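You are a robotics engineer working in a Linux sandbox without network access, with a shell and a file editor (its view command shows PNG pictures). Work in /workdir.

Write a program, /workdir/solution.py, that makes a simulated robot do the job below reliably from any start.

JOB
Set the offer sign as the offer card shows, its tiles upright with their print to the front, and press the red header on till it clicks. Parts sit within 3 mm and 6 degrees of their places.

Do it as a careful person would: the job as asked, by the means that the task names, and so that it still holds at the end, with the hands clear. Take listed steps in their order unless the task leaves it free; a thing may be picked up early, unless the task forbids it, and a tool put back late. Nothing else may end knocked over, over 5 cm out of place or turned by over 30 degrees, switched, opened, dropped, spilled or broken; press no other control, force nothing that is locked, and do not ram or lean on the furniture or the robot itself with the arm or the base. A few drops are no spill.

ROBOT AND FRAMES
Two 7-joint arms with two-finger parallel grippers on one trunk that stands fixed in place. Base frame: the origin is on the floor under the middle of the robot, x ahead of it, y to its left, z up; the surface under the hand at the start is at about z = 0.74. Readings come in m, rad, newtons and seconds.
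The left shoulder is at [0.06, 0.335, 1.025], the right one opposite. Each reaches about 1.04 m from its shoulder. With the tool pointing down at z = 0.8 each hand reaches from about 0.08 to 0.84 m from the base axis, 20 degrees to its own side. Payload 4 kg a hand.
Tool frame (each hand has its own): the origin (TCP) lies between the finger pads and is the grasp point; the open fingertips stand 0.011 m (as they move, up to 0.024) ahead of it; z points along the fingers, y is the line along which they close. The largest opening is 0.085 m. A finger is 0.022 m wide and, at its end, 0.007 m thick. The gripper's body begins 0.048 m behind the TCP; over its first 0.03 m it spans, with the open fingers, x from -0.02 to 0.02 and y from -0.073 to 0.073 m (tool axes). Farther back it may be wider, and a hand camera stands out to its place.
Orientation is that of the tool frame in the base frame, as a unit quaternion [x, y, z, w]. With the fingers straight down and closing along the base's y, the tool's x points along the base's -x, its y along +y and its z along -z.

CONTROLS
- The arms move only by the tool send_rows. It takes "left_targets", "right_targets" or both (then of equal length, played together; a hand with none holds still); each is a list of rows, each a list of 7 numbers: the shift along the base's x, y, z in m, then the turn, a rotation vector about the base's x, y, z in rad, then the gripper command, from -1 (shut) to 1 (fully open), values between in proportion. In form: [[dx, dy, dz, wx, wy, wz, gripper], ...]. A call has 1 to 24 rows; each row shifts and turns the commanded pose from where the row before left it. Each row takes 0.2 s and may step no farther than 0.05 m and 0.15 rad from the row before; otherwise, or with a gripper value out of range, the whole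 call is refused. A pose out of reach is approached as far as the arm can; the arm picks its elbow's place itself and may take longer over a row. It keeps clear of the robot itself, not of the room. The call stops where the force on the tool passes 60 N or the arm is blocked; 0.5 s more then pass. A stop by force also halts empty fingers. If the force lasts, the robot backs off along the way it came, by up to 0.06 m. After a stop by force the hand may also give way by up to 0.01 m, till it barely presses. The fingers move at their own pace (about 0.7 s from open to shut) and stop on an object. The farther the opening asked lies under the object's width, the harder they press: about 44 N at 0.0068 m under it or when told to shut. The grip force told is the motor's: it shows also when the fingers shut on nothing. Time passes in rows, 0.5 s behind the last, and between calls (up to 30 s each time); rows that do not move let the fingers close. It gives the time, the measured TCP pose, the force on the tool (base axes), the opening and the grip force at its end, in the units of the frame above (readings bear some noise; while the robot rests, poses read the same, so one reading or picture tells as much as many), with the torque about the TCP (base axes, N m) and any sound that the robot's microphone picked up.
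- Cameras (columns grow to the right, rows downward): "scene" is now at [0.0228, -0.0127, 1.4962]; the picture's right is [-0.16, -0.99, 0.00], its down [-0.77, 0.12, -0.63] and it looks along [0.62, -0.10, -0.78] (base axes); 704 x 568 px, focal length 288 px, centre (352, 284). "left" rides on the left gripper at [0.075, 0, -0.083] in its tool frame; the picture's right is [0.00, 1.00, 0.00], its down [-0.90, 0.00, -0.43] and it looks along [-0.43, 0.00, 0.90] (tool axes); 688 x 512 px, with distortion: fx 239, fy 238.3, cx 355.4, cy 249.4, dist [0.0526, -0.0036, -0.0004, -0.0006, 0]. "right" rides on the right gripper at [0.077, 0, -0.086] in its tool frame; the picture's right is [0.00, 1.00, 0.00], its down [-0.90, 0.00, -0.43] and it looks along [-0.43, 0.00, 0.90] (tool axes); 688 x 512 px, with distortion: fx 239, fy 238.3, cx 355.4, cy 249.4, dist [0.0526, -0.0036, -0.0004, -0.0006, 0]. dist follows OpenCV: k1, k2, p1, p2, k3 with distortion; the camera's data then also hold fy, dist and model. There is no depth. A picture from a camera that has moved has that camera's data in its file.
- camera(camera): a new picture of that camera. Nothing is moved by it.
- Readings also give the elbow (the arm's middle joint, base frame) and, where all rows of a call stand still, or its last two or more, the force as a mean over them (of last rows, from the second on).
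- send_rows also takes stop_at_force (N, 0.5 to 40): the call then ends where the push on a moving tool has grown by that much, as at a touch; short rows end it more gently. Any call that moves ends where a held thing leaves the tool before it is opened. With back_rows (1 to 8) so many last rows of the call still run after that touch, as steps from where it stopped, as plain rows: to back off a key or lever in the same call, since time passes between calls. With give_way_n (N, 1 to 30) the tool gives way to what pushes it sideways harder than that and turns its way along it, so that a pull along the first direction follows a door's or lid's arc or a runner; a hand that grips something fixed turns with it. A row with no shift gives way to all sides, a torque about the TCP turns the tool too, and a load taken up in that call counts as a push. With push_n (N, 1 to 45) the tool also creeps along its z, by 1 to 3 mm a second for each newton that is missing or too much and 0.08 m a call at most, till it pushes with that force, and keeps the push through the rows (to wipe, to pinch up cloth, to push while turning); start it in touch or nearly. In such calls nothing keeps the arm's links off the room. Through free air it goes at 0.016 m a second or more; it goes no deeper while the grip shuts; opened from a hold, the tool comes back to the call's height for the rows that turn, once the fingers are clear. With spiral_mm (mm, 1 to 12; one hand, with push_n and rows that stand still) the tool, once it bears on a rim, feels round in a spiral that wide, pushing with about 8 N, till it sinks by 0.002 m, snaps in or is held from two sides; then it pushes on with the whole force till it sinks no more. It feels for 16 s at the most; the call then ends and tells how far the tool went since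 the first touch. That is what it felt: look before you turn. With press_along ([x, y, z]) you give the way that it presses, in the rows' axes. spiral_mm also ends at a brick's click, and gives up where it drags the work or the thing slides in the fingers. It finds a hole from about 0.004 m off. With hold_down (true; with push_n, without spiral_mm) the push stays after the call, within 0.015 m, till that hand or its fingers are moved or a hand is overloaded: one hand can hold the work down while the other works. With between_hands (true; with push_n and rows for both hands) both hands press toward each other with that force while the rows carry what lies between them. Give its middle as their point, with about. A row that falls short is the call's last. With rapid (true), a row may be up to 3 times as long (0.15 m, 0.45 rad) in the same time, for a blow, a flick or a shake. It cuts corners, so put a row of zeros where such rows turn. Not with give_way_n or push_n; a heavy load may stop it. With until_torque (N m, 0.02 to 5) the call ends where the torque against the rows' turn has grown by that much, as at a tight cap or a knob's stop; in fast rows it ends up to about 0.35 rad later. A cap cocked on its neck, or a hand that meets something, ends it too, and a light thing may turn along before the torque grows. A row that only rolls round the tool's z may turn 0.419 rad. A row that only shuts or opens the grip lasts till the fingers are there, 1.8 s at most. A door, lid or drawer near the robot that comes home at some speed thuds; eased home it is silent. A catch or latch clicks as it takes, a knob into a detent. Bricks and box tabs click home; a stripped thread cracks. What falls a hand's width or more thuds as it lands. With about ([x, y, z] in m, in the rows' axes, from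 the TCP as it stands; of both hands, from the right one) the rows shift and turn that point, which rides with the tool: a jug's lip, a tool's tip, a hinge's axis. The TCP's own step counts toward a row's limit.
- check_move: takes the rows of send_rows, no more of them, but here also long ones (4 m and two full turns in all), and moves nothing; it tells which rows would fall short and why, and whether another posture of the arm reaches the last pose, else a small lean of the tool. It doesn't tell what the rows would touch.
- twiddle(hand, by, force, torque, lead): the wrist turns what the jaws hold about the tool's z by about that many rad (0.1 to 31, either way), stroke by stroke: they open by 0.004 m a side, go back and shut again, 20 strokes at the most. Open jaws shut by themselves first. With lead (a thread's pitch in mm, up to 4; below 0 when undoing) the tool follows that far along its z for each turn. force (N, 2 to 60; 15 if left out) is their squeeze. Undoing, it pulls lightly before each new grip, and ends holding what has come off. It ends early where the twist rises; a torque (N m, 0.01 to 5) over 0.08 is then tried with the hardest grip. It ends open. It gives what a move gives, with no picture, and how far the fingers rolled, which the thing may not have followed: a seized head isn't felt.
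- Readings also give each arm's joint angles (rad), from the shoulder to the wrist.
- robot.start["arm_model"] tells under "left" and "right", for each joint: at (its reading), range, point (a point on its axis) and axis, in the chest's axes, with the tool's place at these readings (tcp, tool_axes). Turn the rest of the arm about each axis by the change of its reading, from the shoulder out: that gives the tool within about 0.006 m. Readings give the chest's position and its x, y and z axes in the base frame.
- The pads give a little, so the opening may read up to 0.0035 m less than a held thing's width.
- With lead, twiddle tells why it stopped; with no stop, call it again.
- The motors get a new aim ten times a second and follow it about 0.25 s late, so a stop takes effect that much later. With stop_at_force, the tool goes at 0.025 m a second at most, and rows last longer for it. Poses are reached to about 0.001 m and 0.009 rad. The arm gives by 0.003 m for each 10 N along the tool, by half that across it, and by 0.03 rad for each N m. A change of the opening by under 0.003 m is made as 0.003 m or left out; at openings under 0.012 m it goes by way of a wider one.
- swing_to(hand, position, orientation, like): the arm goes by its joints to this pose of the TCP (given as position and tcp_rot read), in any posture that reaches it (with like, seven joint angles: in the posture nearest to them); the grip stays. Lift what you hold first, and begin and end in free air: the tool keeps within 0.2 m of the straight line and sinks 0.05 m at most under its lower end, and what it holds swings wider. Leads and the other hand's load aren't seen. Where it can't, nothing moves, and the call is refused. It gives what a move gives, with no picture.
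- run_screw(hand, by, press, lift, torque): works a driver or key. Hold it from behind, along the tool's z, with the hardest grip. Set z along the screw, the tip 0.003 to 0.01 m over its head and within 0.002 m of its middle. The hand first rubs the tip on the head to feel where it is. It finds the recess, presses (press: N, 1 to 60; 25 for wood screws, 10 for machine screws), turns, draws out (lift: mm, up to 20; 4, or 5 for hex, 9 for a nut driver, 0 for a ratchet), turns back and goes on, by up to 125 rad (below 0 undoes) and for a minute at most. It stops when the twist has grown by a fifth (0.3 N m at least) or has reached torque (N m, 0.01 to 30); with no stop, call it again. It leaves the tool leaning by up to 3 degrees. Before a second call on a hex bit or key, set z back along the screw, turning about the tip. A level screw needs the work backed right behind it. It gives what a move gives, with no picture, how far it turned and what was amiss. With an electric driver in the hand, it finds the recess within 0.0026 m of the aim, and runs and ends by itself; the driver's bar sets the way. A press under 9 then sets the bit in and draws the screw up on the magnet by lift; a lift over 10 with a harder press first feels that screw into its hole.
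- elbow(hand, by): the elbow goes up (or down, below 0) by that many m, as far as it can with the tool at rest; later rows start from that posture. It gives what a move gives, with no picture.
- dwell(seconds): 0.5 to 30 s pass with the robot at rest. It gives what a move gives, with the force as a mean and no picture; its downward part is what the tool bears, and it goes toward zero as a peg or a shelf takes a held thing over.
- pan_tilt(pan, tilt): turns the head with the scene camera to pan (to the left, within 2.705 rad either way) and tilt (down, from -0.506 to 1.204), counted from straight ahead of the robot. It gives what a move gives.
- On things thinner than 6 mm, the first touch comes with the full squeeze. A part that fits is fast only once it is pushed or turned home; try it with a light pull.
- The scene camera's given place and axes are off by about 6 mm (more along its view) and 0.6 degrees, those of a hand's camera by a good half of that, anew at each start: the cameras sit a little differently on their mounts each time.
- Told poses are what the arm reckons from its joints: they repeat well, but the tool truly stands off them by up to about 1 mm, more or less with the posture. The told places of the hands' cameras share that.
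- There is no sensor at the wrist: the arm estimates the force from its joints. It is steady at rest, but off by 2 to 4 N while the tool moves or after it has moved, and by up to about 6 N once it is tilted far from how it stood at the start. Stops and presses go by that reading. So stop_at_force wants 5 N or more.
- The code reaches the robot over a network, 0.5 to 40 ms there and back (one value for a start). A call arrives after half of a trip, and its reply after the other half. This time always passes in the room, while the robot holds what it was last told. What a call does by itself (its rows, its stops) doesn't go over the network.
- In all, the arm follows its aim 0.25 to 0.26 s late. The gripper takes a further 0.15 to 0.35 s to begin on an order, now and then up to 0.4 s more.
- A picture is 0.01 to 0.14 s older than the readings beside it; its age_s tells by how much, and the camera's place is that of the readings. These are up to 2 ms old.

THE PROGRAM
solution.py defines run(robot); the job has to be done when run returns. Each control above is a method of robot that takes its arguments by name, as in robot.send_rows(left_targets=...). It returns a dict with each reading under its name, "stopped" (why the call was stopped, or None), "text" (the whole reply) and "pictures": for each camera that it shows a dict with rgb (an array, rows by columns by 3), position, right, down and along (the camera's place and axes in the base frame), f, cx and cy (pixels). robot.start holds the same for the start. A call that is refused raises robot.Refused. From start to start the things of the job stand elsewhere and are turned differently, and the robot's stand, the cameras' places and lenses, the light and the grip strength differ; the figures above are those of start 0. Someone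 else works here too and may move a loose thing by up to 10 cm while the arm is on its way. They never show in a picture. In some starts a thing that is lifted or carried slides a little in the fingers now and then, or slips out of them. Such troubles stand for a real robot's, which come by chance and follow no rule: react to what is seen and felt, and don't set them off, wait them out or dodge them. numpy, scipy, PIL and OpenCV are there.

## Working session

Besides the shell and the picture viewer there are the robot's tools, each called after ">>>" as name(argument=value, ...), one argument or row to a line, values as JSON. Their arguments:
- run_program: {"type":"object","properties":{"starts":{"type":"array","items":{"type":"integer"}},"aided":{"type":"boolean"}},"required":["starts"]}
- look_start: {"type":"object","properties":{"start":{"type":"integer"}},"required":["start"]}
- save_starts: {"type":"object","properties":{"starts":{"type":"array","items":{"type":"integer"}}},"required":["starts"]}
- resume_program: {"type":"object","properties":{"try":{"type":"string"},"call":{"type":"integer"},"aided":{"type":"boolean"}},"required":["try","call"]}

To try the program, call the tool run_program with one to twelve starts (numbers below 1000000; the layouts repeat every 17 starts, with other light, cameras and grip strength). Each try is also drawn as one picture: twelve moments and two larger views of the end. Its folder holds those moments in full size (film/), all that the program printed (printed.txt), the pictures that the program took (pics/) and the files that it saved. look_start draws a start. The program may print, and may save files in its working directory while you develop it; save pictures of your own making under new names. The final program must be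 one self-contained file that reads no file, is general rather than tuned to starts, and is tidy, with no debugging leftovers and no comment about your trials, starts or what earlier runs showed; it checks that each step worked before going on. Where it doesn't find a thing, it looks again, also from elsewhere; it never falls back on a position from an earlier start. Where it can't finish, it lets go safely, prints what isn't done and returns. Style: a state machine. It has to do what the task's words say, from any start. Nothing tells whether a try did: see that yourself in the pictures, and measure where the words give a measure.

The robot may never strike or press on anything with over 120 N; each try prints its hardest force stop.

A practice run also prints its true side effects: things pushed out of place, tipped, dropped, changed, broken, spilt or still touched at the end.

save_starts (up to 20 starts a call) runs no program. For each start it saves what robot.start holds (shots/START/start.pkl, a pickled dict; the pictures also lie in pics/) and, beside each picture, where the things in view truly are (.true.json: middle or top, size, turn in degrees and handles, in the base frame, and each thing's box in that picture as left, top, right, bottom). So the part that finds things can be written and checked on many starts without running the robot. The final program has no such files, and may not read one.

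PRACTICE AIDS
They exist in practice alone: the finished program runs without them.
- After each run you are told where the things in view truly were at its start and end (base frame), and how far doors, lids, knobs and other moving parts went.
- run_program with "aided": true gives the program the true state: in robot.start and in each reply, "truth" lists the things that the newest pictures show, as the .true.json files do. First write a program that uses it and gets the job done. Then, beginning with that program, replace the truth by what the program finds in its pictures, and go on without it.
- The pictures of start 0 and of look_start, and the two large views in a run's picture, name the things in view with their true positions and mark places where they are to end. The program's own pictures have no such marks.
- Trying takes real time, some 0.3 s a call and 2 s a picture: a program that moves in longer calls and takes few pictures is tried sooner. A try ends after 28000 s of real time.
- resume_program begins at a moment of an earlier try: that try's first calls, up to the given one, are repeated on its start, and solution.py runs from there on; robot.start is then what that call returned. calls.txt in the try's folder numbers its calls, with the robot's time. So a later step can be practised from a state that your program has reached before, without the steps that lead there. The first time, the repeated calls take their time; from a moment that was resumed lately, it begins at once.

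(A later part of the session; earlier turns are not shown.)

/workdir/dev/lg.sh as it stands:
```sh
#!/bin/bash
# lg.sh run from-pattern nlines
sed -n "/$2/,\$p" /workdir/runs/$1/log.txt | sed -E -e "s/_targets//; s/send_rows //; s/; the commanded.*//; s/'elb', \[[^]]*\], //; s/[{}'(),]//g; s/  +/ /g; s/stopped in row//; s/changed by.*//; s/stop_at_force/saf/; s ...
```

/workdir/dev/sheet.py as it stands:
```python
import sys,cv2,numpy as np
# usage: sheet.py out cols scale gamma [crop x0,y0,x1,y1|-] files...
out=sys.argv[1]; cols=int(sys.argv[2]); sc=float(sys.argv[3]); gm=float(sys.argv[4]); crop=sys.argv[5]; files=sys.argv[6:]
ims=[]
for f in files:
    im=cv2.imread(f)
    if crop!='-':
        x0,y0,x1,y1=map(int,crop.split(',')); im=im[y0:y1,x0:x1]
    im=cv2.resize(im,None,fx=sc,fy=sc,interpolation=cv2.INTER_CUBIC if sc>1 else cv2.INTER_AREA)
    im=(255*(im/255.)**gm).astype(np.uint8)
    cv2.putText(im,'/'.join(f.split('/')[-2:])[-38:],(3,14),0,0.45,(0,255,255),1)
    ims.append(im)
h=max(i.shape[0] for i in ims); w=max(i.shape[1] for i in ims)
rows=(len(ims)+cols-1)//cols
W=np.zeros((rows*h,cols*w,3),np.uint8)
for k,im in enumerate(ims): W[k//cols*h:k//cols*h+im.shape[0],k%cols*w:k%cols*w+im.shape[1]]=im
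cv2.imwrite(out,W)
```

>>> run_program(
  starts=[34,35,36,37,38,39,40,41,42,44],
)

```text
start 34: the program ran to its end; ended at 526 s after 307 calls; force stops 0; side effects: none; picture: runs/022_start34/film.png
truly, at the start (base frame, m): letter n tile middle [0.535, 0.218, 0.769], turned -65.0 degrees; figure seven tile middle [0.565, 0.155, 0.769], turned -65.0 degrees; letter s tile middle [0.595, 0.092, 0.769], turned -65.0 degrees; stroke tile middle [0.612, 0.255, 0.769], turned -65.0 degrees; letter d tile middle [0.672, 0.129, 0.769], turned -65.0 degrees; letter l tile middle [0.688, 0.292, 0.769], turned -65.0 degrees; letter p tile middle [0.557, -0.287, 0.769], turned -114.0 degrees; letter y tile middle [0.528, -0.35, 0.769], turned -114.0 degrees; rupee tile middle [0.499, -0.414, 0.769], turned -114.0 degrees; letter i tile middle [0.634, -0.322, 0.769], turned -114.0 degrees; figure nine tile middle [0.605, -0.386, 0.769], turned -114.0 degrees; letter o tile middle [0.576, -0.449, 0.769], turned -114.0 degrees; red sign header middle [0.505, -0.072, 0.759], turned -63.0 degrees
truly, at the end (base frame, m): letter n tile middle [0.67, -0.084, 0.831], turned -90.0 degrees; figure seven tile middle [0.67, -0.084, 0.785], turned -90.0 degrees; letter s tile middle [0.67, -0.187, 0.877], turned -90.0 degrees; stroke tile middle [0.67, -0.187, 0.785], turned -90.0 degrees; letter d tile middle [0.67, -0.033, 0.877], turned -91.0 degrees; letter l tile middle [0.67, -0.135, 0.831], turned -90.0 degrees; letter p tile middle [0.67, -0.135, 0.877], turned -90.0 degrees; letter y tile middle [0.67, -0.187, 0.831], turned -90.0 degrees; rupee tile middle [0.67, -0.033, 0.785], turned -90.0 degrees; letter i tile middle [0.671,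 -0.084, 0.877], turned -90.0 degrees; figure nine tile middle [0.67, -0.136, 0.785], turned -90.0 degrees; letter o tile middle [0.671, -0.033, 0.831], turned -90.0 degrees; red sign header middle [0.67, -0.11, 0.925], turned -90.0 degrees; figure six tile middle [0.642, 0.192, 0.769], turned -64.0 degrees; tile stand middle [0.605, -0.386, 0.748], turned -114.0 degrees; tile stand middle [0.642, 0.192, 0.748], turned -64.0 degrees
The sign is set and the header is on.
t 525.7 calls 307 elb 0.3101 cpu 12 #300 press_header: snap

start 35: the program ran to its end; ended at 508 s after 299 calls; force stops 0; side effects: none; picture: runs/022_start35/film.png
truly, at the start (base frame, m): letter n tile middle [0.5, 0.3, 0.769], turned -114.0 degrees; figure seven tile middle [0.472, 0.236, 0.769], turned -114.0 degrees; letter s tile middle [0.443, 0.172, 0.769], turned -114.0 degrees; stroke tile middle [0.578, 0.265, 0.769], turned -114.0 degrees; letter d tile middle [0.521, 0.138, 0.769], turned -114.0 degrees; letter l tile middle [0.655, 0.231, 0.769], turned -114.0 degrees; letter p tile middle [0.568, -0.312, 0.769], turned -65.0 degrees; letter y tile middle [0.598, -0.376, 0.769], turned -65.0 degrees; rupee tile middle [0.627, -0.439, 0.769], turned -65.0 degrees; letter i tile middle [0.645, -0.276, 0.769], turned -65.0 degrees; figure nine tile middle [0.675, -0.34, 0.769], turned -65.0 degrees; letter o tile middle [0.704, -0.403, 0.769], turned -65.0 degrees; red sign header middle [0.525, -0.063, 0.759], turned -105.0 degrees; figure six tile middle [0.549, 0.201, 0.769], turned -114.0 degrees
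truly, at the end (base frame, m): letter n tile middle [0.67, -0.035, 0.831], turned -90.0 degrees; figure seven tile middle [0.67, -0.034, 0.785], turned -90.0 degrees; letter s tile middle [0.671, -0.137, 0.877], turned -90.0 degrees; stroke tile middle [0.67, -0.137, 0.785], turned -90.0 degrees; letter d tile middle [0.671, 0.017, 0.877], turned -90.0 degrees; letter l tile middle [0.67, -0.086, 0.831], turned -90.0 degrees; letter p tile middle [0.67, -0.086, 0.877], turned -89.0 degrees; letter y tile middle [0.67, -0.137, 0.831], turned -90.0 degrees; rupee tile middle [0.67, 0.017, 0.785], turned -90.0 degrees; letter i tile middle [0.67, -0.034, 0.877], turned -90.0 degrees; figure nine tile middle [0.67, -0.085, 0.785], turned -90.0 degrees; letter o tile middle [0.67, 0.016, 0.831], turned -90.0 degrees; red sign header middle [0.67, -0.06, 0.925], turned -90.0 degrees; figure six tile middle [0.549, 0.201, 0.769], turned -114.0 degrees; tile stand middle [0.549, 0.202, 0.748], turned -114.0 degrees; red bumper middle [0.57, -0.59, 0.751], turned -90.0 degrees
The sign is set and the header is on.
t 508.1 calls 299 elb 0.3811 cpu 12 #292 press_header: snap

start 36: the program ran to its end; ended at 518 s after 302 calls; force stops 0; side effects: none; picture: runs/022_start36/film.png
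truly, at the start (base frame, m): letter n tile middle [0.552, 0.241, 0.769], turned -72.0 degrees; figure seven tile middle [0.574, 0.174, 0.769], turned -72.0 degrees; letter s tile middle [0.596, 0.108, 0.769], turned -72.0 degrees; stroke tile middle [0.633, 0.267, 0.769], turned -72.0 degrees; letter d tile middle [0.677, 0.134, 0.769], turned -72.0 degrees; letter l tile middle [0.714, 0.293, 0.769], turned -72.0 degrees; letter p tile middle [0.478, -0.258, 0.769], turned -85.0 degrees; letter y tile middle [0.485, -0.328, 0.769], turned -85.0 degrees; rupee tile middle [0.491, -0.398, 0.769], turned -85.0 degrees; letter i tile middle [0.563, -0.25, 0.769], turned -85.0 degrees; figure nine tile middle [0.569, -0.32, 0.769], turned -85.0 degrees; letter o tile middle [0.576, -0.39, 0.769], turned -85.0 degrees; red sign header middle [0.608, -0.062, 0.759], turned -103.0 degrees; tile stand middle [0.569, -0.32, 0.748], turned -85.0 degrees; figure one tile middle [0.654, -0.312, 0.769], turned -85.0 degrees
truly, at the end (base frame, m): letter n tile middle [0.721, -0.034, 0.831], turned -90.0 degrees; figure seven tile middle [0.72, -0.034, 0.785], turned -90.0 degrees; letter s tile middle [0.72, -0.136, 0.877], turned -90.0 degrees; stroke tile middle [0.72, -0.137, 0.785], turned -90.0 degrees; letter d tile middle [0.719, 0.017, 0.877], turned -90.0 degrees; letter l tile middle [0.72, -0.085, 0.831], turned -91.0 degrees; letter p tile middle [0.72, -0.085, 0.877], turned -90.0 degrees; letter y tile middle [0.72, -0.136, 0.831], turned -90.0 degrees; rupee tile middle [0.72, 0.018, 0.785], turned -90.0 degrees; letter i tile middle [0.72, -0.034, 0.877], turned -90.0 degrees; figure nine tile middle [0.72, -0.085, 0.785], turned -90.0 degrees; letter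 o tile middle [0.72, 0.018, 0.831], turned -90.0 degrees; red sign header middle [0.72, -0.06, 0.925], turned -90.0 degrees; tile stand middle [0.569, -0.32, 0.748], turned -85.0 degrees; figure six tile middle [0.655, 0.201, 0.769], turned -72.0 degrees; figure one tile middle [0.654, -0.312, 0.769], turned -85.0 degrees
The sign is set and the header is on.
t 518.1 calls 302 elb 0.341 cpu 12 #295 press_header: snap

start 37: the program ran to its end; ended at 561 s after 310 calls; force stops 0; side effects: none; picture: runs/022_start37/film.png
truly, at the start (base frame, m): letter n tile middle [0.449, 0.27, 0.769], turned -77.0 degrees; figure seven tile middle [0.465, 0.202, 0.769], turned -77.0 degrees; letter s tile middle [0.48, 0.133, 0.769], turned -77.0 degrees; stroke tile middle [0.531, 0.289, 0.769], turned -77.0 degrees; letter d tile middle [0.563, 0.153, 0.769], turned -77.0 degrees; letter l tile middle [0.614, 0.308, 0.769], turned -77.0 degrees; letter p tile middle [0.536, -0.26, 0.769], turned -106.0 degrees; letter y tile middle [0.517, -0.327, 0.769], turned -106.0 degrees; rupee tile middle [0.498, -0.394, 0.769], turned -106.0 degrees; letter i tile middle [0.618, -0.283, 0.769], turned -106.0 degrees; figure nine tile middle [0.599, -0.35, 0.769], turned -106.0 degrees; letter o tile middle [0.58, -0.417, 0.769], turned -106.0 degrees; red sign header middle [0.557, -0.093, 0.759], turned -78.0 degrees; figure six tile middle [0.547, 0.221, 0.769], turned -77.0 degrees; tile stand middle [0.547, 0.221, 0.748], turned -77.0 degrees
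truly, at the end (base frame, m): letter n tile middle [0.671, -0.034, 0.831], turned -90.0 degrees; figure seven tile middle [0.67, -0.034, 0.785], turned -90.0 degrees; letter s tile middle [0.67, -0.136, 0.877], turned -90.0 degrees; stroke tile middle [0.67, -0.137, 0.785], turned -90.0 degrees; letter d tile middle [0.67, 0.017, 0.877], turned -90.0 degrees; letter l tile middle [0.67, -0.085, 0.831], turned -91.0 degrees; letter p tile middle [0.67, -0.086, 0.877], turned -90.0 degrees; letter y tile middle [0.67, -0.137, 0.831], turned -90.0 degrees; rupee tile middle [0.67, 0.017, 0.785], turned -90.0 degrees; letter i tile middle [0.67, -0.034, 0.877], turned -90.0 degrees; figure nine tile middle [0.67, -0.086, 0.785], turned -90.0 degrees; letter o tile middle [0.669, 0.017, 0.831], turned -90.0 degrees; red sign header middle [0.67, -0.06, 0.925], turned 90.0 degrees; figure six tile middle [0.548, 0.221, 0.769], turned -77.0 degrees; tile stand middle [0.548, 0.221, 0.748], turned -77.0 degrees; tile stand middle [0.599, -0.35, 0.748], turned -106.0 degrees
The sign is set and the header is on.
t 561.2 calls 310 elb 0.354 cpu 12 #303 press_header: snap

start 38: the program ran to its end; ended at 397 s after 224 calls; force stops 0; side effects: none; picture: runs/022_start38/film.png
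truly, at the start (base frame, m): letter n tile middle [0.581, 0.329, 0.769], turned -98.0 degrees; figure seven tile middle [0.571, 0.26, 0.769], turned -98.0 degrees; letter s tile middle [0.562, 0.19, 0.769], turned -98.0 degrees; stroke tile middle [0.665, 0.317, 0.769], turned -98.0 degrees; letter d tile middle [0.646, 0.179, 0.769], turned -98.0 degrees; letter l tile middle [0.749, 0.306, 0.769], turned -98.0 degrees; letter p tile middle [0.593, -0.231, 0.769], turned -81.0 degrees; letter y tile middle [0.604, -0.3, 0.769], turned -81.0 degrees; rupee tile middle [0.614, -0.37, 0.769], turned -81.0 degrees; letter i tile middle [0.677, -0.218, 0.769], turned -81.0 degrees; figure nine tile middle [0.688, -0.287, 0.769], turned -81.0 degrees; letter o tile middle [0.698, -0.357, 0.769], turned -81.0 degrees; red sign header middle [0.493, -0.023, 0.759], turned -125.0 degrees; figure six tile middle [0.656, 0.248, 0.769], turned -98.0 degrees
truly, at the end (base frame, m): letter n tile middle [0.67, 0.016, 0.831], turned -90.0 degrees; figure seven tile middle [0.67, 0.016, 0.785], turned -90.0 degrees; letter s tile middle [0.562, 0.19, 0.769], turned -98.0 degrees; stroke tile middle [0.67, -0.087, 0.785], turned -90.0 degrees; letter d tile middle [0.648, 0.078, 0.77], turned -89.0 degrees; letter l tile middle [0.67, -0.036, 0.831], turned -90.0 degrees; letter p tile middle [0.593, -0.231, 0.769], turned -81.0 degrees; letter y tile middle [0.67, -0.087, 0.831], turned -90.0 degrees; rupee tile middle [0.67, 0.067, 0.785], turned -90.0 degrees; letter i tile middle [0.677, -0.218, 0.769], turned -81.0 degrees; figure nine tile middle [0.67, -0.036, 0.785], turned -90.0 degrees; letter o tile middle [0.67, 0.067, 0.831], turned -90.0 degrees; red sign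 header middle [0.493, -0.023, 0.759], turned -125.0 degrees; figure six tile middle [0.656, 0.248, 0.769], turned -98.0 degrees; tile stand middle [0.656, 0.248, 0.748], turned -98.0 degrees; red bumper middle [0.57, -0.54, 0.751], turned -90.0 degrees
Not done: 4 of the tiles and the header couldn't be set (a part lies where the fingers can't get at it).
t 396.7 calls 224 elb 0.3331 cpu 9 #194 carry_tile: the held thi; #194 carry_tile: thud; #194 REC; pick

start 39: the program ran to its end; ended at 1039 s after 538 calls; force stops 0; side effects: none; picture: runs/022_start39/film.png
truly, at the start (base frame, m): letter n tile middle [0.535, 0.272, 0.769], turned -97.0 degrees; figure seven tile middle [0.526, 0.203, 0.769], turned -97.0 degrees; letter s tile middle [0.518, 0.133, 0.769], turned -97.0 degrees; stroke tile middle [0.619, 0.262, 0.769], turned -97.0 degrees; letter d tile middle [0.602, 0.123, 0.769], turned -97.0 degrees; letter l tile middle [0.704, 0.251, 0.769], turned -97.0 degrees; letter p tile middle [0.678, -0.287, 0.769], turned -90.0 degrees; letter y tile middle [0.678, -0.357, 0.769], turned -90.0 degrees; rupee tile middle [0.678, -0.427, 0.769], turned -90.0 degrees; letter i tile middle [0.763, -0.288, 0.769], turned -90.0 degrees; figure nine tile middle [0.763, -0.358, 0.769], turned -90.0 degrees; letter o tile middle [0.763, -0.428, 0.769], turned -90.0 degrees; red sign header middle [0.606, -0.108, 0.753], turned -134.0 degrees
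truly, at the end (base frame, m): letter n tile middle [0.77, -0.035, 0.831], turned -91.0 degrees; figure seven tile middle [0.77, -0.034, 0.785], turned -90.0 degrees; letter s tile middle [0.77, -0.137, 0.877], turned -90.0 degrees; stroke tile middle [0.77, -0.136, 0.785], turned -90.0 degrees; letter d tile middle [0.77, 0.017, 0.877], turned -90.0 degrees; letter l tile middle [0.77, -0.085, 0.831], turned -90.0 degrees; letter p tile middle [0.77, -0.086, 0.877], turned -90.0 degrees; letter y tile middle [0.77, -0.137, 0.831], turned -90.0 degrees; rupee tile middle [0.77, 0.017, 0.785], turned -90.0 degrees; letter i tile middle [0.77, -0.034, 0.877], turned -90.0 degrees; figure nine tile middle [0.77, -0.085, 0.785], turned -90.0 degrees; letter o tile middle [0.77, 0.016, 0.831], turned -90.0 degrees; red sign header middle [0.521, -0.061, 0.759], turned 180.0 degrees; figure six tile middle [0.611, 0.192, 0.769], turned -97.0 degrees; tile stand middle [0.611, 0.192, 0.748], turned -97.0 degrees; red bumper middle [0.67, -0.59, 0.751], turned -90.0 degrees
Not done: the header couldn't be set (the step 'find_header' keeps failing).
t 1038.7 calls 538 elb 0.3499 cpu 18 #33 refused; drag_h; again find_header/0; again pick_header/0; #315 refused; #316 refused; #318 refused; #320 refused; #320 REC; #321 refused; again find_header/0; again pick_header/0; #351 refused; #352 refused; #354 refused; #356 refused; #356 REC; #359 recover: the force on; again recover/0; again find_header/0; again pick_header/0; #385 refused; #386 refused; #388 refused; #390 refused; #390 REC; again set_header/0; #393 recover: the force on; again recover/0; again find_header/0; again pick_header/0; #419 refused; #420 refused; #422 refused; #424 refused; #424 REC; again set_header/0; #427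 recover: the force on; again recover/0; again find_header/0; again pick_header/0; #453 refused; #4

start 40: the program ran to its end; ended at 401 s after 231 calls; force stops 0; side effects: none; picture: runs/022_start40/film.png
truly, at the start (base frame, m): letter n tile middle [0.578, 0.383, 0.769], turned -99.0 degrees; figure seven tile middle [0.567, 0.314, 0.769], turned -99.0 degrees; letter s tile middle [0.556, 0.245, 0.769], turned -99.0 degrees; stroke tile middle [0.662, 0.37, 0.769], turned -99.0 degrees; letter d tile middle [0.64, 0.232, 0.769], turned -99.0 degrees; letter l tile middle [0.746, 0.357, 0.769], turned -99.0 degrees; letter p tile middle [0.638, -0.169, 0.769], turned -88.0 degrees; letter y tile middle [0.641, -0.239, 0.769], turned -88.0 degrees; rupee tile middle [0.644, -0.309, 0.769], turned -88.0 degrees; letter i tile middle [0.723, -0.166, 0.769], turned -88.0 degrees; figure nine tile middle [0.726, -0.236, 0.769], turned -88.0 degrees; letter o tile middle [0.729, -0.306, 0.769], turned -88.0 degrees; red sign header middle [0.538, 0.025, 0.759], turned -68.0 degrees
truly, at the end (base frame, m): letter n tile middle [0.67, 0.066, 0.831], turned -90.0 degrees; figure seven tile middle [0.67, 0.066, 0.785], turned -90.0 degrees; letter s tile middle [0.556, 0.245, 0.769], turned -99.0 degrees; stroke tile middle [0.67, -0.036, 0.785], turned -90.0 degrees; letter d tile middle [0.64, 0.232, 0.769], turned -99.0 degrees; letter l tile middle [0.729, 0.062, 0.75], turned -96.0 degrees; letter p tile middle [0.638, -0.169, 0.769], turned -88.0 degrees; letter y tile middle [0.641, -0.239, 0.769], turned -88.0 degrees; rupee tile middle [0.67, 0.117, 0.785], turned -90.0 degrees; letter i tile middle [0.723, -0.166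, 0.769], turned -88.0 degrees; figure nine tile middle [0.67, 0.015, 0.785], turned -90.0 degrees; letter o tile middle [0.67, 0.117, 0.831], turned -90.0 degrees; red sign header middle [0.538, 0.025, 0.759], turned -68.0 degrees; figure six tile middle [0.651, 0.301, 0.769], turned -99.0 degrees; tile stand middle [0.651, 0.301, 0.748], turned -99.0 degrees; red bumper middle [0.57, -0.49, 0.751], turned -90.0 degrees
Not done: 6 of the tiles and the header couldn't be set (a part lies where the fingers can't get at it).
t 400.7 calls 231 elb 0.3471 cpu 9 #153 carry_tile: the held thi; #153 carry_tile: thud; #153 REC; pick

start 41: the program ran to its end; ended at 524 s after 307 calls; force stops 0; side effects: none; picture: runs/022_start41/film.png
truly, at the start (base frame, m): letter n tile middle [0.529, 0.329, 0.769], turned -100.0 degrees; figure seven tile middle [0.517, 0.26, 0.769], turned -100.0 degrees; letter s tile middle [0.505, 0.191, 0.769], turned -100.0 degrees; stroke tile middle [0.613, 0.314, 0.769], turned -100.0 degrees; letter d tile middle [0.588, 0.176, 0.769], turned -100.0 degrees; letter l tile middle [0.697, 0.299, 0.769], turned -100.0 degrees; letter p tile middle [0.539, -0.294, 0.769], turned -56.0 degrees; letter y tile middle [0.578, -0.352, 0.769], turned -56.0 degrees; rupee tile middle [0.617, -0.41, 0.769], turned -56.0 degrees; letter i tile middle [0.61, -0.247, 0.769], turned -56.0 degrees; figure nine tile middle [0.649, -0.305, 0.769], turned -56.0 degrees; letter o tile middle [0.687, -0.363, 0.769], turned -56.0 degrees; red sign header middle [0.563, -0.013, 0.759], turned -97.0 degrees; figure six tile middle [0.601, 0.245, 0.769], turned -100.0 degrees; tile stand middle [0.601, 0.245, 0.748], turned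 -100.0 degrees
truly, at the end (base frame, m): letter n tile middle [0.72, 0.016, 0.831], turned -89.0 degrees; figure seven tile middle [0.72, 0.016, 0.785], turned -89.0 degrees; letter s tile middle [0.72, -0.086, 0.877], turned -90.0 degrees; stroke tile middle [0.72, -0.086, 0.785], turned -90.0 degrees; letter d tile middle [0.72, 0.067, 0.877], turned -89.0 degrees; letter l tile middle [0.719, -0.035, 0.831], turned -90.0 degrees; letter p tile middle [0.72, -0.036, 0.877], turned -90.0 degrees; letter y tile middle [0.72, -0.086, 0.831], turned -90.0 degrees; rupee tile middle [0.72, 0.066, 0.785], turned -90.0 degrees; letter i tile middle [0.721, 0.015, 0.877], turned -90.0 degrees; figure nine tile middle [0.72, -0.036, 0.785], turned -90.0 degrees; letter o tile middle [0.72, 0.067, 0.831], turned -89.0 degrees; red sign header middle [0.72, -0.01, 0.925], turned -90.0 degrees; figure six tile middle [0.601, 0.245, 0.769], turned -100.0 degrees; tile stand middle [0.601, 0.245, 0.748], turned -100.0 degrees; tile stand middle [0.649, -0.305, 0.748], turned -56.0 degrees
The sign is set and the header is on.
t 523.6 calls 307 elb 0.334 cpu 12 #300 press_header: snap

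start 42: the program ran to its end; ended at 887 s after 548 calls; force stops 0; side effects: none; picture: runs/022_start42/film.png
truly, at the start (base frame, m): letter n tile middle [0.572, 0.276, 0.769], turned -89.0 degrees; figure seven tile middle [0.573, 0.206, 0.769], turned -89.0 degrees; letter s tile middle [0.574, 0.136, 0.769], turned -89.0 degrees; stroke tile middle [0.657, 0.277, 0.769], turned -89.0 degrees; letter d tile middle [0.659, 0.137, 0.769], turned -89.0 degrees; letter l tile middle [0.742, 0.278, 0.769], turned -89.0 degrees; letter p tile middle [0.479, -0.229, 0.769], turned -109.0 degrees; letter y tile middle [0.456, -0.295, 0.769], turned -109.0 degrees; rupee tile middle [0.434, -0.362, 0.769], turned -109.0 degrees; letter i tile middle [0.56, -0.257, 0.769], turned -109.0 degrees; figure nine tile middle [0.537, -0.323, 0.769], turned -109.0 degrees; letter o tile middle [0.514, -0.389, 0.769], turned -109.0 degrees; red sign header middle [0.541, -0.057, 0.759], turned -87.0 degrees
truly, at the end (base frame, m): letter n tile middle [0.67, -0.034, 0.831], turned -90.0 degrees; figure seven tile middle [0.67, -0.034, 0.785], turned -90.0 degrees; letter s tile middle [0.67, -0.137, 0.877], turned -89.0 degrees; stroke tile middle [0.67, -0.136, 0.785], turned -90.0 degrees; letter d tile middle [0.67, 0.017, 0.877], turned -90.0 degrees; letter l tile middle [0.669, -0.085, 0.831], turned -90.0 degrees; letter p tile middle [0.67, -0.085, 0.877], turned -91.0 degrees; letter y tile middle [0.67, -0.136, 0.831], turned -90.0 degrees; rupee tile middle [0.67, 0.016, 0.785], turned -90.0 degrees; letter i tile middle [0.67, -0.034, 0.877], turned -90.0 degrees; figure nine tile middle [0.671, -0.086, 0.785], turned -90.0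 degrees; letter o tile middle [0.67, 0.016, 0.831], turned -90.0 degrees; red sign header middle [0.67, -0.06, 0.925], turned 90.0 degrees; tile stand middle [0.537, -0.323, 0.748], turned -109.0 degrees; figure one tile middle [0.617, -0.351, 0.769], turned -109.0 degrees; figure six tile middle [0.639, 0.203, 0.769], turned -84.0 degrees
Not done: the header couldn't be set (the step 'check_header' keeps failing).
t 887.0 calls 548 elb 0.368 cpu 24 drag; drag; drag; drag; drag; #279 REC; drag; find_; #306 insert_tile: the force on; #310 insert_tile: the force on; #314 insert_tile: the force on; #318 insert_tile: the force on; #322 insert_tile: the force on; #328 insert_tile: the force on; #334 REC; again recover/6; again find_header/0; again pick_header/0; again press_header/0; again press_header/0; again press_header/0; again press_header/0; again press_header/0; again press_header/0; #543 press_header: snap; again press_header/0

start 44: the program ran to its end; ended at 658 s after 355 calls; force stops 0; side effects: none; picture: runs/022_start44/film.png
truly, at the start (base frame, m): letter n tile middle [0.45, 0.223, 0.769], turned -59.0 degrees; figure seven tile middle [0.486, 0.163, 0.769], turned -59.0 degrees; letter s tile middle [0.523, 0.103, 0.769], turned -59.0 degrees; stroke tile middle [0.522, 0.267, 0.769], turned -59.0 degrees; letter d tile middle [0.595, 0.148, 0.769], turned -59.0 degrees; letter l tile middle [0.595, 0.312, 0.769], turned -59.0 degrees; letter p tile middle [0.499, -0.22, 0.769], turned -108.0 degrees; letter y tile middle [0.477, -0.286, 0.769], turned -108.0 degrees; rupee tile middle [0.454, -0.352, 0.769], turned -108.0 degrees; letter i tile middle [0.579, -0.247, 0.769], turned -108.0 degrees; figure nine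 tile middle [0.557, -0.313, 0.769], turned -108.0 degrees; letter o tile middle [0.535, -0.379, 0.769], turned -108.0 degrees; red sign header middle [0.496, -0.066, 0.753], turned -51.0 degrees
truly, at the end (base frame, m): letter n tile middle [0.67, -0.034, 0.831], turned -90.0 degrees; figure seven tile middle [0.67, -0.035, 0.785], turned -90.0 degrees; letter s tile middle [0.67, -0.137, 0.877], turned -90.0 degrees; stroke tile middle [0.67, -0.137, 0.785], turned -90.0 degrees; letter d tile middle [0.67, 0.017, 0.877], turned -90.0 degrees; letter l tile middle [0.67, -0.085, 0.831], turned -90.0 degrees; letter p tile middle [0.67, -0.085, 0.877], turned -90.0 degrees; letter y tile middle [0.67, -0.137, 0.831], turned -91.0 degrees; rupee tile middle [0.67, 0.017, 0.785], turned -90.0 degrees; letter i tile middle [0.67, -0.034, 0.877], turned -90.0 degrees; figure nine tile middle [0.67, -0.086, 0.785], turned -91.0 degrees; letter o tile middle [0.67, 0.017, 0.831], turned -90.0 degrees; red sign header middle [0.67, -0.06, 0.925], turned 90.0 degrees; figure six tile middle [0.559, 0.208, 0.769], turned -59.0 degrees; tile stand middle [0.559, 0.208, 0.748], turned -59.0 degrees; tile stand middle [0.557, -0.313, 0.748], turned -108.0 degrees
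The sign is set and the header is on.
t 658.4 calls 355 elb 0.335 cpu 14 #290 refused; #291 refused; #293 refused; #295 refused; #295 REC; again find_header/0; again pick_header/0; #348 press_header: snap
```

```bash
cd /workdir && dev/lg.sh 022_start38 "#188" 75; ls runs/022_start38/v2*.png
```

```text
 #188 look v188_pick_tile_l
 fit STAND wood 0.92 [ 1.1 -0.7 -0.1 1.2 0.5 -4.9] at [0.6557 0.2475 0.7399]
 fit STANDING_TILE any 1.0 [ 0.2 0.3 0.1 0.1 0.9 -0.1] at [0.6462 0.1784 0.7691]
 #189 left: 6 saf: 10 t 342.6 l [0.6419 0.1788 0.7948] F [-0.4 -0.4 0.7] gap 0.0629 [-0.6 0.3 0.4] 
 #190 look v190_pick_tile_l
 fit STANDING_TILE any 0.99 [ 0.3 -0.1 -0.1 0.3 -0.7 5. ] at [0.6464 0.1783 0.7689]
 #191 left: 1 t 344.3 l [0.6423 0.1787 0.7952] F [-0.9 -0.5 0.4] gap 0.0439 [-0.6 0.3 0.4] 
 #192 left: 4 t 345.6 l [0.6422 0.1791 0.8205] F [-1.3 -1.8 -0.4] gap 0.0439 [-0.6 0.4 0.4] 
STATE carry_tile after call 192 t 345.6 open 4
 #193 left: 9 t 348.1 l [0.6044 0.0684 0.9793] F [0.9 -2.7 0.8] gap 0.0439 [-0.3 0.9 -0.3] 
 #194 left: 3 t 349.2 l [0.6653 0.0684 0.9794] F [0.0 -0.5 -1.1] gap 0.0016 [-0.4 1.0 -0.2]  3  the held thing left the tool
STATE recover after call 194 t 349.2 open 4
 #195 left: 5 t 350.8 l [0.5596 0.0689 1.0498] F [0.5 -1.3 0.2] gap 0.0 [-0.2 1.0 -0.4] 
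 #196 swing_to t 355.7 l [0.4505 0.3315 1.0797] F [0.1 -0.4 0.5] gap 0.0 [-0.3 0.9 0.3] 
 #197 left: 2 t 356.6 l [0.4505 0.3314 1.0799] F [0.3 -0.4 0.5] gap 0.0 [-0.3 0.9 0.3] 
STATE check_tile after call 197 t 356.6 open 4
 #198 left: 10 t 359.2 l [0.4901 0.0311 0.9888] F [-1.6 -0.3 1.0] gap 0.0 [-0.4 0.6 -0.4] 
 #199 look v199_check_tile_l
 fit FRAME dark 0.95 [-0. -2.3 0.3 0.8 -1.5 2.1] at [ 0.6702 -0.0104 0.7403]
STATE pick_tile after call 199 t 359.2 open 4
 #200 left: 3 t 361.3 l [0.4894 0.0318 1.0502] F [-0.9 -2.4 1.2] gap 0.0616 [-0.3 0.8 -0.4] 
 #201 swing_to t 364.3 l [0.5605 0.1785 1.0506] F [-0.4 -2.2 0.1] gap 0.0616 [-0.2 0.9 0.0] 
 #202 left: 7 t 366.2 l [0.6425 0.1793 0.8457] F [0.3 -1.3 0.6] gap 0.0616 [-0.5 0.5 0.3] 
 #203 look v203_pick_tile_l
 fit STAND wood 0.92 [ 0.1 0.3 0. 3. -0.6 0.4] at [0.6558 0.2478 0.74 ]
STATE find_dropped_tile after call 203 t 366.2 open 4
 #204 left: 5 t 367.8 l [0.6418 0.1793 0.9902] F [1.3 -1.4 -0.6] gap 0.0616 [-0.4 0.8 0.2] 
 #205 swing_to t 371.2 l [0.4398 0.1122 1.0498] F [0.3 0.3 -0.8] gap 0.0616 [0.2 0.9 -0.8] 
 #206 left: 2 t 372.1 l [0.4401 0.1122 1.0499] F [0.6 0.2 -0.9] gap 0.0616 [0.2 0.9 -0.8] 
 #207 look v207_find_dropped_tile_l
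 #208 swing_to t 375.3 l [0.4949 0.1575 0.99] F [-0.1 -1.2 -0.4] gap 0.0616 [-0.4 0.8 0.1] 
 #209 left: 2 t 376.2 l [0.4945 0.1579 0.9779] F [1.7 -1.8 0.6] gap 0.0616 [-0.5 0.8 0.1] 
 #210 look v210_find_dropped_tile_l
 fit TILE any 0.4 [-0. -0.7 -0.5 20.7 -0. 0.1] at [0.6537 0.0743 0.7503]
 fit TILE any 0.46 [ -0. 0.2 -0.3 -33.3 -0.2 -0. ] at [0.656 0.0766 0.7503]
 fit TILE any 0.48 [ -0. 0. -0.2 -20.3 0. 0.1] at [0.6575 0.0748 0.7503]
 fit TILE any 0.5 [ -0.1 -0.3 -0. -20.6 0.2 -0. ] at [0.6561 0.0734 0.7504]
 #211 left: 2 t 377.3 l [0.4949 0.158 0.99] F [0.7 -1.7 -1.5] gap 0.0616 [-0.4 0.8 0.1] 
 #212 swing_to t 379.7 l [0.496 0.0288 0.9917] F [-0.8 -1.6 1.8] gap 0.0616 [0.0 1.3 0.2] 
 #213 left: 2 t 380.6 l [0.496 0.0289 0.9918] F [-0.8 -1.7 1.6] gap 0.0616 [0.0 1.3 0.2] 
 #214 look v214_find_dropped_tile_l
 fit TILE any 0.53 [ 0.1 -0.4 -0.5 -48. -0.1 -0.1] at [0.6512 0.084 0.7502]
 fit TILE any 0.67 [-0.2 1.1 0.2 83.4 0.2 -0. ] at [0.6533 0.0868 0.7505]
 fit TILE any 0.59 [ -0.2 0.3 -0.5 -37.7 0.4 -0.2] at [0.6547 0.0857 0.7505]
 fit TILE any 0.56 [ -0. 0.5 -0.3 -44.6 -0.1 -0.2] at [0.653 0.0833 0.7503]
 #215 swing_to t 382.1 l [0.6108 0.1297 0.9895] F [0.3 -0.8 1.9] gap 0.0616 [0.1 1.2 0.4] 
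 #216 left: 2 t 383.0 l [0.6106 0.1286 0.984] F [0.4 -2.8 3.3] gap 0.0616 [0.1 1.1 0.4] 
 #217 look v217_find_dropped_tile_l
 fit TILE any 0.59 [ -0. 0.7 0.3 -31.7 -0. -0. ] at [0.655 0.0812 0.7503]
 fit TILE any 0.79 [-0.1 0.8 1.9 -3.8 0. -0. ] at [0.657 0.0802 0.7504]
 fit TILE any 0.71 [-0. -0.5 -0.9 20.5 -0. 0. ] at [0.6586 0.0813 0.7503]
 fit TILE any 0.79 [-0.1 -1. 0.2 32.5 0. 0. ] at [0.6573 0.0794 0.7504]
 #218 left: 2 t 384.1 l [0.6102 0.1287 0.99] F [-1.3 -3.7 1.2] gap 0.0616 [0.1 1.1 0.4] 
 #219 swing_to t 386.4 l [0.4656 0.1288 0.9904] F [-0.4 -1.7 -0.2] gap 0.0616 [0.3 0.8 0.0] 
 #220 left: 2 t 387.4 l [0.4656 0.1289 0.9797] F [-1.4 -1.5 1.7] gap 0.0616 [0.3 0.7 0.0] 
 #221 look v221_find_dropped_tile_l
 fit TILE any 0.7 [-0.6 0.3 2. 2.4 0.3 -0.2] at [0.6573 0.0805 0.7509]
 fit TILE any 1.0 [-0.1 0.6 2.3 43.1 0.6 0.2] at [0.6575 0.0795 0.7504]
 fit TILE any 0.72 [-0.1 -0.4 -0.3 23.1 -0.2 -0.2] at [0.6586 0.0807 0.7504]
 fit TILE any 1.0 [-0.1 -0.6 0.6 42.6 -0.5 -0.2] at [0.6575 0.0794 0.7504]
STATE pick_dropped_tile after call 221 t 387.4 open 4
STATE drag_tile after call 221 t 387.4 open 4
 #222 left: 3 t 388.9 l [0.4656 0.1282 1.0502] F [0.6 -1.1 0.7] gap 0.0616 [0.2 1.0 0.1] 
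 #223 swing_to t 395.8 l [0.4503 0.3319 1.0804] F [-1.0 -1.9 -0.8] gap 0.0616 [-0.3 0.9 0.3] 
 #224 left: 2 t 396.7 l [0.4503 0.3318 1.0802] F [-1.1 -1.8 -0.7] gap 0.0616 [-0.3 0.9 0.3] 
runs/022_start38/v203_pick_tile_l.png
runs/022_start38/v207_find_dropped_tile_l.png
runs/022_start38/v210_find_dropped_tile_l.png
runs/022_start38/v214_find_dropped_tile_l.png
runs/022_start38/v217_find_dropped_tile_l.png
runs/022_start38/v221_find_dropped_tile_l.png
```

```bash
cd /workdir && dev/lg.sh 022_start40 "#149" 12; grep -n "STATE" runs/022_start40/log.txt | tail -12;  ls runs/022_start40/v{15,16,17,18,19,2}*.png
```

```text
 #149 left: 6 saf: 10 t 266.8 l [0.7414 0.3578 0.7946] F [1.6 0.5 1.3] gap 0.0617 [-0.6 0.6 0.7] 
 #150 look v150_pick_tile_l
 fit STANDING_TILE any 0.96 [ 0.2 -0.4 -1. -0.1 2.8 -2.5] at [0.7455 0.3567 0.7679]
 #151 left: 1 t 268.6 l [0.7414 0.3578 0.7951] F [1.4 0.5 1.3] gap 0.0439 [-0.6 0.6 0.7] 
 #152 left: 4 t 270.0 l [0.7415 0.3574 0.8204] F [2.2 0.2 -1.0] gap 0.0439 [-0.6 0.6 0.6] 
STATE carry_tile after call 152 t 270.0 open 6
 #153 left: 16 t 272.4 l [0.6921 0.2367 0.9903] F [2.0 1.7 -0.7] gap 0.0 [-0.4 0.9 0.2]  9  the held thing left the tool
STATE recover after call 153 t 272.4 open 6
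 #154 left: 5 t 274.0 l [0.5598 0.2367 1.0498] F [3.8 0.3 -0.4] gap 0.0 [-0.1 0.9 0.0] 
 #155 swing_to t 279.4 l [0.4502 0.3814 1.0794] F [1.8 1.0 -0.8] gap 0.0 [-0.4 0.9 0.6] 
 #156 left: 2 t 280.3 l [0.4502 0.3813 1.0794] F [1.7 1.0 -0.8] gap 0.0 [-0.4 0.9 0.6] 
STATE check_tile after call 156 t 280.3 open 6
194:STATE pick_tile after call 125 t 227.4 open 7
207:STATE carry_tile after call 134 t 244.3 open 7
210:STATE insert_tile after call 136 t 248.9 open 7
221:STATE check_tile after call 142 t 253.4 open 7
225:STATE pick_tile after call 144 t 255.5 open 6
237:STATE carry_tile after call 152 t 270.0 open 6
239:STATE recover after call 153 t 272.4 open 6
243:STATE check_tile after call 156 t 280.3 open 6
247:STATE pick_tile after call 158 t 282.8 open 6
253:STATE find_dropped_tile after call 162 t 291.9 open 6
332:STATE pick_dropped_tile after call 228 t 391.0 open 6
333:STATE drag_tile after call 228 t 391.0 open 6
runs/022_start40/v150_pick_tile_l.png
runs/022_start40/v158_check_tile_l.png
runs/022_start40/v162_pick_tile_l.png
runs/022_start40/v166_find_dropped_tile_l.png
runs/022_start40/v169_find_dropped_tile_l.png
runs/022_start40/v172_find_dropped_tile_l.png
runs/022_start40/v175_find_dropped_tile_l.png
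runs/022_start40/v178_find_dropped_tile_l.png
runs/022_start40/v182_find_dropped_tile_l.png
runs/022_start40/v186_find_dropped_tile_l.png
runs/022_start40/v192_find_dropped_tile_r.png
runs/022_start40/v195_find_dropped_tile_r.png
runs/022_start40/v199_find_dropped_tile_r.png
runs/022_start40/v203_find_dropped_tile_r.png
runs/022_start40/v207_find_dropped_tile_r.png
runs/022_start40/v211_find_dropped_tile_r.png
runs/022_start40/v214_find_dropped_tile_r.png
runs/022_start40/v220_find_dropped_tile_l.png
runs/022_start40/v224_find_dropped_tile_l.png
runs/022_start40/v228_find_dropped_tile_l.png
```

```bash
cd /workdir && python3 dev/sheet.py pics/a.png 3 0.8 0.8 - runs/022_start38/v{199,210,214,217,221}*.png runs/022_start40/v{220,224,228}*.png runs/022_start40/v166*.png
```

```text
(no output)
```

View /workdir/pics/a.png

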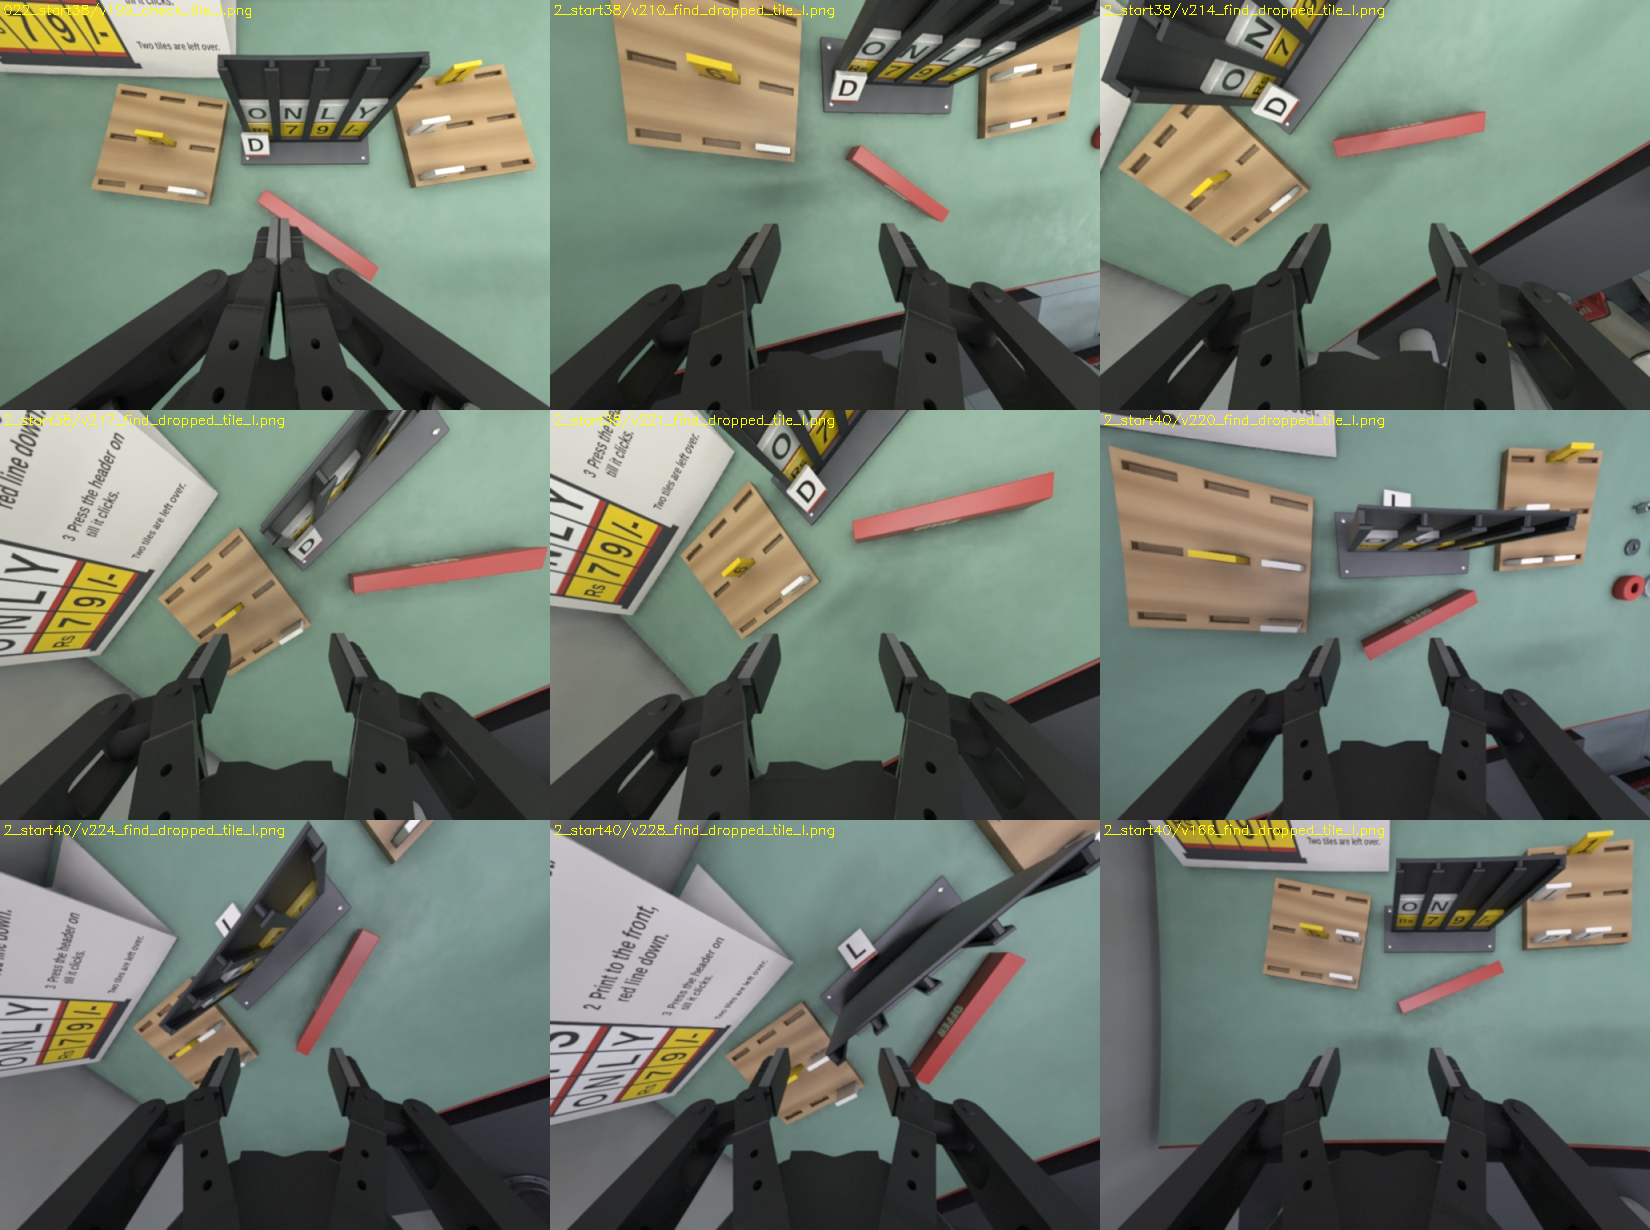

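```bash
cd /workdir && dev/lg.sh 022_start39 "#308" 32; echo; dev/lg.sh 022_start44 "#286" 14; echo; grep -n -A4 "#33 " runs/022_start39/log.txt | cut -c1-260
```

```text
 #308 look v308_turn_header_r
 fit HEADER red 0.83 [ 0.3 2.2 -1. -5.4 -0.5 -0.1] at [ 0.5218 -0.0554 1.0363]
 #309 right: 5 saf: 10 t 576.0 r [0.5255 -0.0781 1.0612] F [0.5 1.9 1.8] gap 0.05 [2.2 -0.9 0.6] 
 #310 right: 1 t 577.8 r [0.5255 -0.0781 1.0614] F [0.0 2.3 2.5] gap 0.0264 [2.2 -0.9 0.6] 
 #311 left: 1 t 578.9 l [0.5065 -0.0381 1.0304] F [-0.1 -1.6 -1.0] gap 0.0584 [-1.1 0.7 -1.8] 
 #312 left: 6 t 580.8 l [0.4891 0.0994 1.0838] F [-2.1 0.1 -2.0] gap 0.0584 [-1.0 1.0 -1.7] 
 #313 swing_to t 587.9 l [0.4502 0.2814 1.0797] F [-1.0 -1.0 -0.9] gap 0.0584 [-0.2 0.9 0.1] 
 #314 left: 2 t 588.8 l [0.4501 0.2812 1.0802] F [-1.0 -1.2 -0.5] gap 0.0584 [-0.2 0.9 0.1] 
 #315 swing_to REFUSED it found no way there; nothing moved
 #316 swing_to REFUSED it found no way there; nothing moved
 #317 swing_to t 595.3 r [0.5346 -0.0815 1.0589] F [1.4 1.1 0.9] gap 0.0264 [0.3 -0.6 1.8] 
 #318 swing_to REFUSED it found no way there; nothing moved
 #319 swing_to t 598.2 r [0.5387 -0.0831 1.0571] F [0.8 0.0 0.1] gap 0.0264 [-0.5 -0.2 2.2] 
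 #320 swing_to REFUSED it found no way there; nothing moved
STATE recover after call 320 t 598.2 open 0
 #321 swing_to REFUSED it found no way there; nothing moved
 #322 swing_to t 602.3 r [0.5131 -0.0715 1.0234] F [2.2 0.4 1.4] gap 0.0264 [-0.9 -0.6 1.4] 
 #323 swing_to t 606.6 r [0.4871 -0.0596 0.9899] F [1.1 -1.0 0.6] gap 0.0264 [-1.7 -0.7 1.0] 
 #324 right: 6 t 609.1 r [0.487 -0.0599 0.797] F [1.6 -1.7 1.3] gap 0.0264 [-1.0 -0.9 0.1] 
 #325 right: 8 saf: 7 t 611.2 r [0.4872 -0.0595 0.7674] F [1.1 -0.8 4.0] gap 0.0264 [-1.0 -0.9 0.0] 
 #326 right: 1 t 612.5 r [0.4872 -0.0596 0.7663] F [1.4 -0.6 2.6] gap 0.046 [-1.0 -0.9 0.0] 
 #327 right: 2 t 613.6 r [0.487 -0.06 0.817] F [0.0 -0.4 0.1] gap 0.046 [-1.0 -0.8 0.2] 
 #328 right: 7 t 615.6 r [0.4872 -0.0599 1.0506] F [0.1 -0.8 0.6] gap 0.046 [-1.9 -0.7 1.3] 
 #329 swing_to t 622.5 r [0.4504 -0.3996 1.0802] F [2.4 0.0 1.2] gap 0.046 [-0.4 1.0 0.6] 
 #330 right: 2 t 623.4 r [0.4506 -0.3994 1.0803] F [2.5 0.0 1.1] gap 0.046 [-0.4 1.0 0.6] 
STATE check_header after call 330 t 623.4 open 0
 #331 right: 11 t 626.3 r [0.5891 -0.0987 0.9903] F [0.6 -1.7 1.5] gap 0.046 [-0.6 0.6 0.0] 
 #332 look v332_check_header_r
 fit FRAME dark 1.0 [-0.3 0.5 -1.9 0.2 6.3 -0.6] at [ 0.7684 -0.0587 0.7381]
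 fit HEADER red 0.0 [ 0. 0. 0. 0. 0. -0.] at [ 0.7738 -0.0798 0.9268]
STATE find_header after call 332 t 626.3 open 0
 #333 swing_to t 630.3 r [0.4503 -0.3994 1.0806] F [2.0 1.1 1.3] gap 0.046 [-0.4 1.0 0.6] 

 #286 right: 1 t 520.7 r [0.5014 -0.1977 1.0289] F [0.1 -2.1 -1.9] gap 0.0584 [-1.1 1.0 -1.5] 
 #287 right: 4 t 522.7 r [0.4758 -0.3331 1.0795] F [0.8 -0.3 1.0] gap 0.0584 [-0.9 1.4 -1.5] 
 #288 swing_to t 529.0 r [0.4506 -0.3993 1.0796] F [2.1 1.2 -0.5] gap 0.0584 [-0.0 0.9 0.2] 
 #289 right: 2 t 529.9 r [0.4506 -0.3993 1.0796] F [2.3 1.1 -0.4] gap 0.0584 [-0.0 0.9 0.2] 
 #290 swing_to REFUSED it found no way there; nothing moved
 #291 swing_to REFUSED it found no way there; nothing moved
 #292 swing_to t 535.0 l [0.5394 -0.1296 1.0608] F [-0.5 -0.6 -0.5] gap 0.026 [0.4 -0.5 1.2] 
 #293 swing_to REFUSED it found no way there; nothing moved
 #294 swing_to t 536.9 l [0.543 -0.1131 1.059] F [-1.5 -2.1 -1.4] gap 0.026 [0.2 -0.1 1.3] 
 #295 swing_to REFUSED it found no way there; nothing moved
STATE recover after call 295 t 536.9 open 0
 #296 swing_to t 545.2 l [0.3898 -0.0599 1.0493] F [-1.1 -0.9 -1.5] gap 0.026 [0.4 1.0 -1.3] 
 #297 left: 7 t 547.3 l [0.3894 -0.0592 0.7976] F [-2.2 -0.8 -0.8] gap 0.026 [0.5 0.3 -1.6] 
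 #298 left: 8 saf: 7 t 549.4 l [0.3899 -0.0606 0.7691] F [-2.2 0.2 1.6] gap 0.026 [0.5 0.2 -1.7] 

42:  #33 swing_to REFUSED it found no way there; nothing moved
43-  #34 swing_to {} t 95.4 ('r', [0.5601, -0.3899, 1.0498], 'F', [2.6, 0.6, 0.6], 'gap', 0.0624, 'elb', [0.12, -0.06, 1.34], [0.8, -0.1, 0.4])  
44-  #35 swing_to {} t 99.9 ('r', [0.5598, -0.4258, 1.0503], 'F', [1.4, -1.9, -0.2], 'gap', 0.0624, 'elb', [0.14, -0.28, 1.44], [-0.6, 0.7, 0.8])  
45-  #36 send_rows {'right_targets': 8} t 102.8 ('r', [0.6721, -0.4249, 0.8453], 'F', [0.8, -1.3, 1.0], 'gap', 0.0624, 'elb', [0.34, -0.29, 1.34], [-1.5, 0.5, 1.5])  
46-  #37 look v037_pick_tile_r
```

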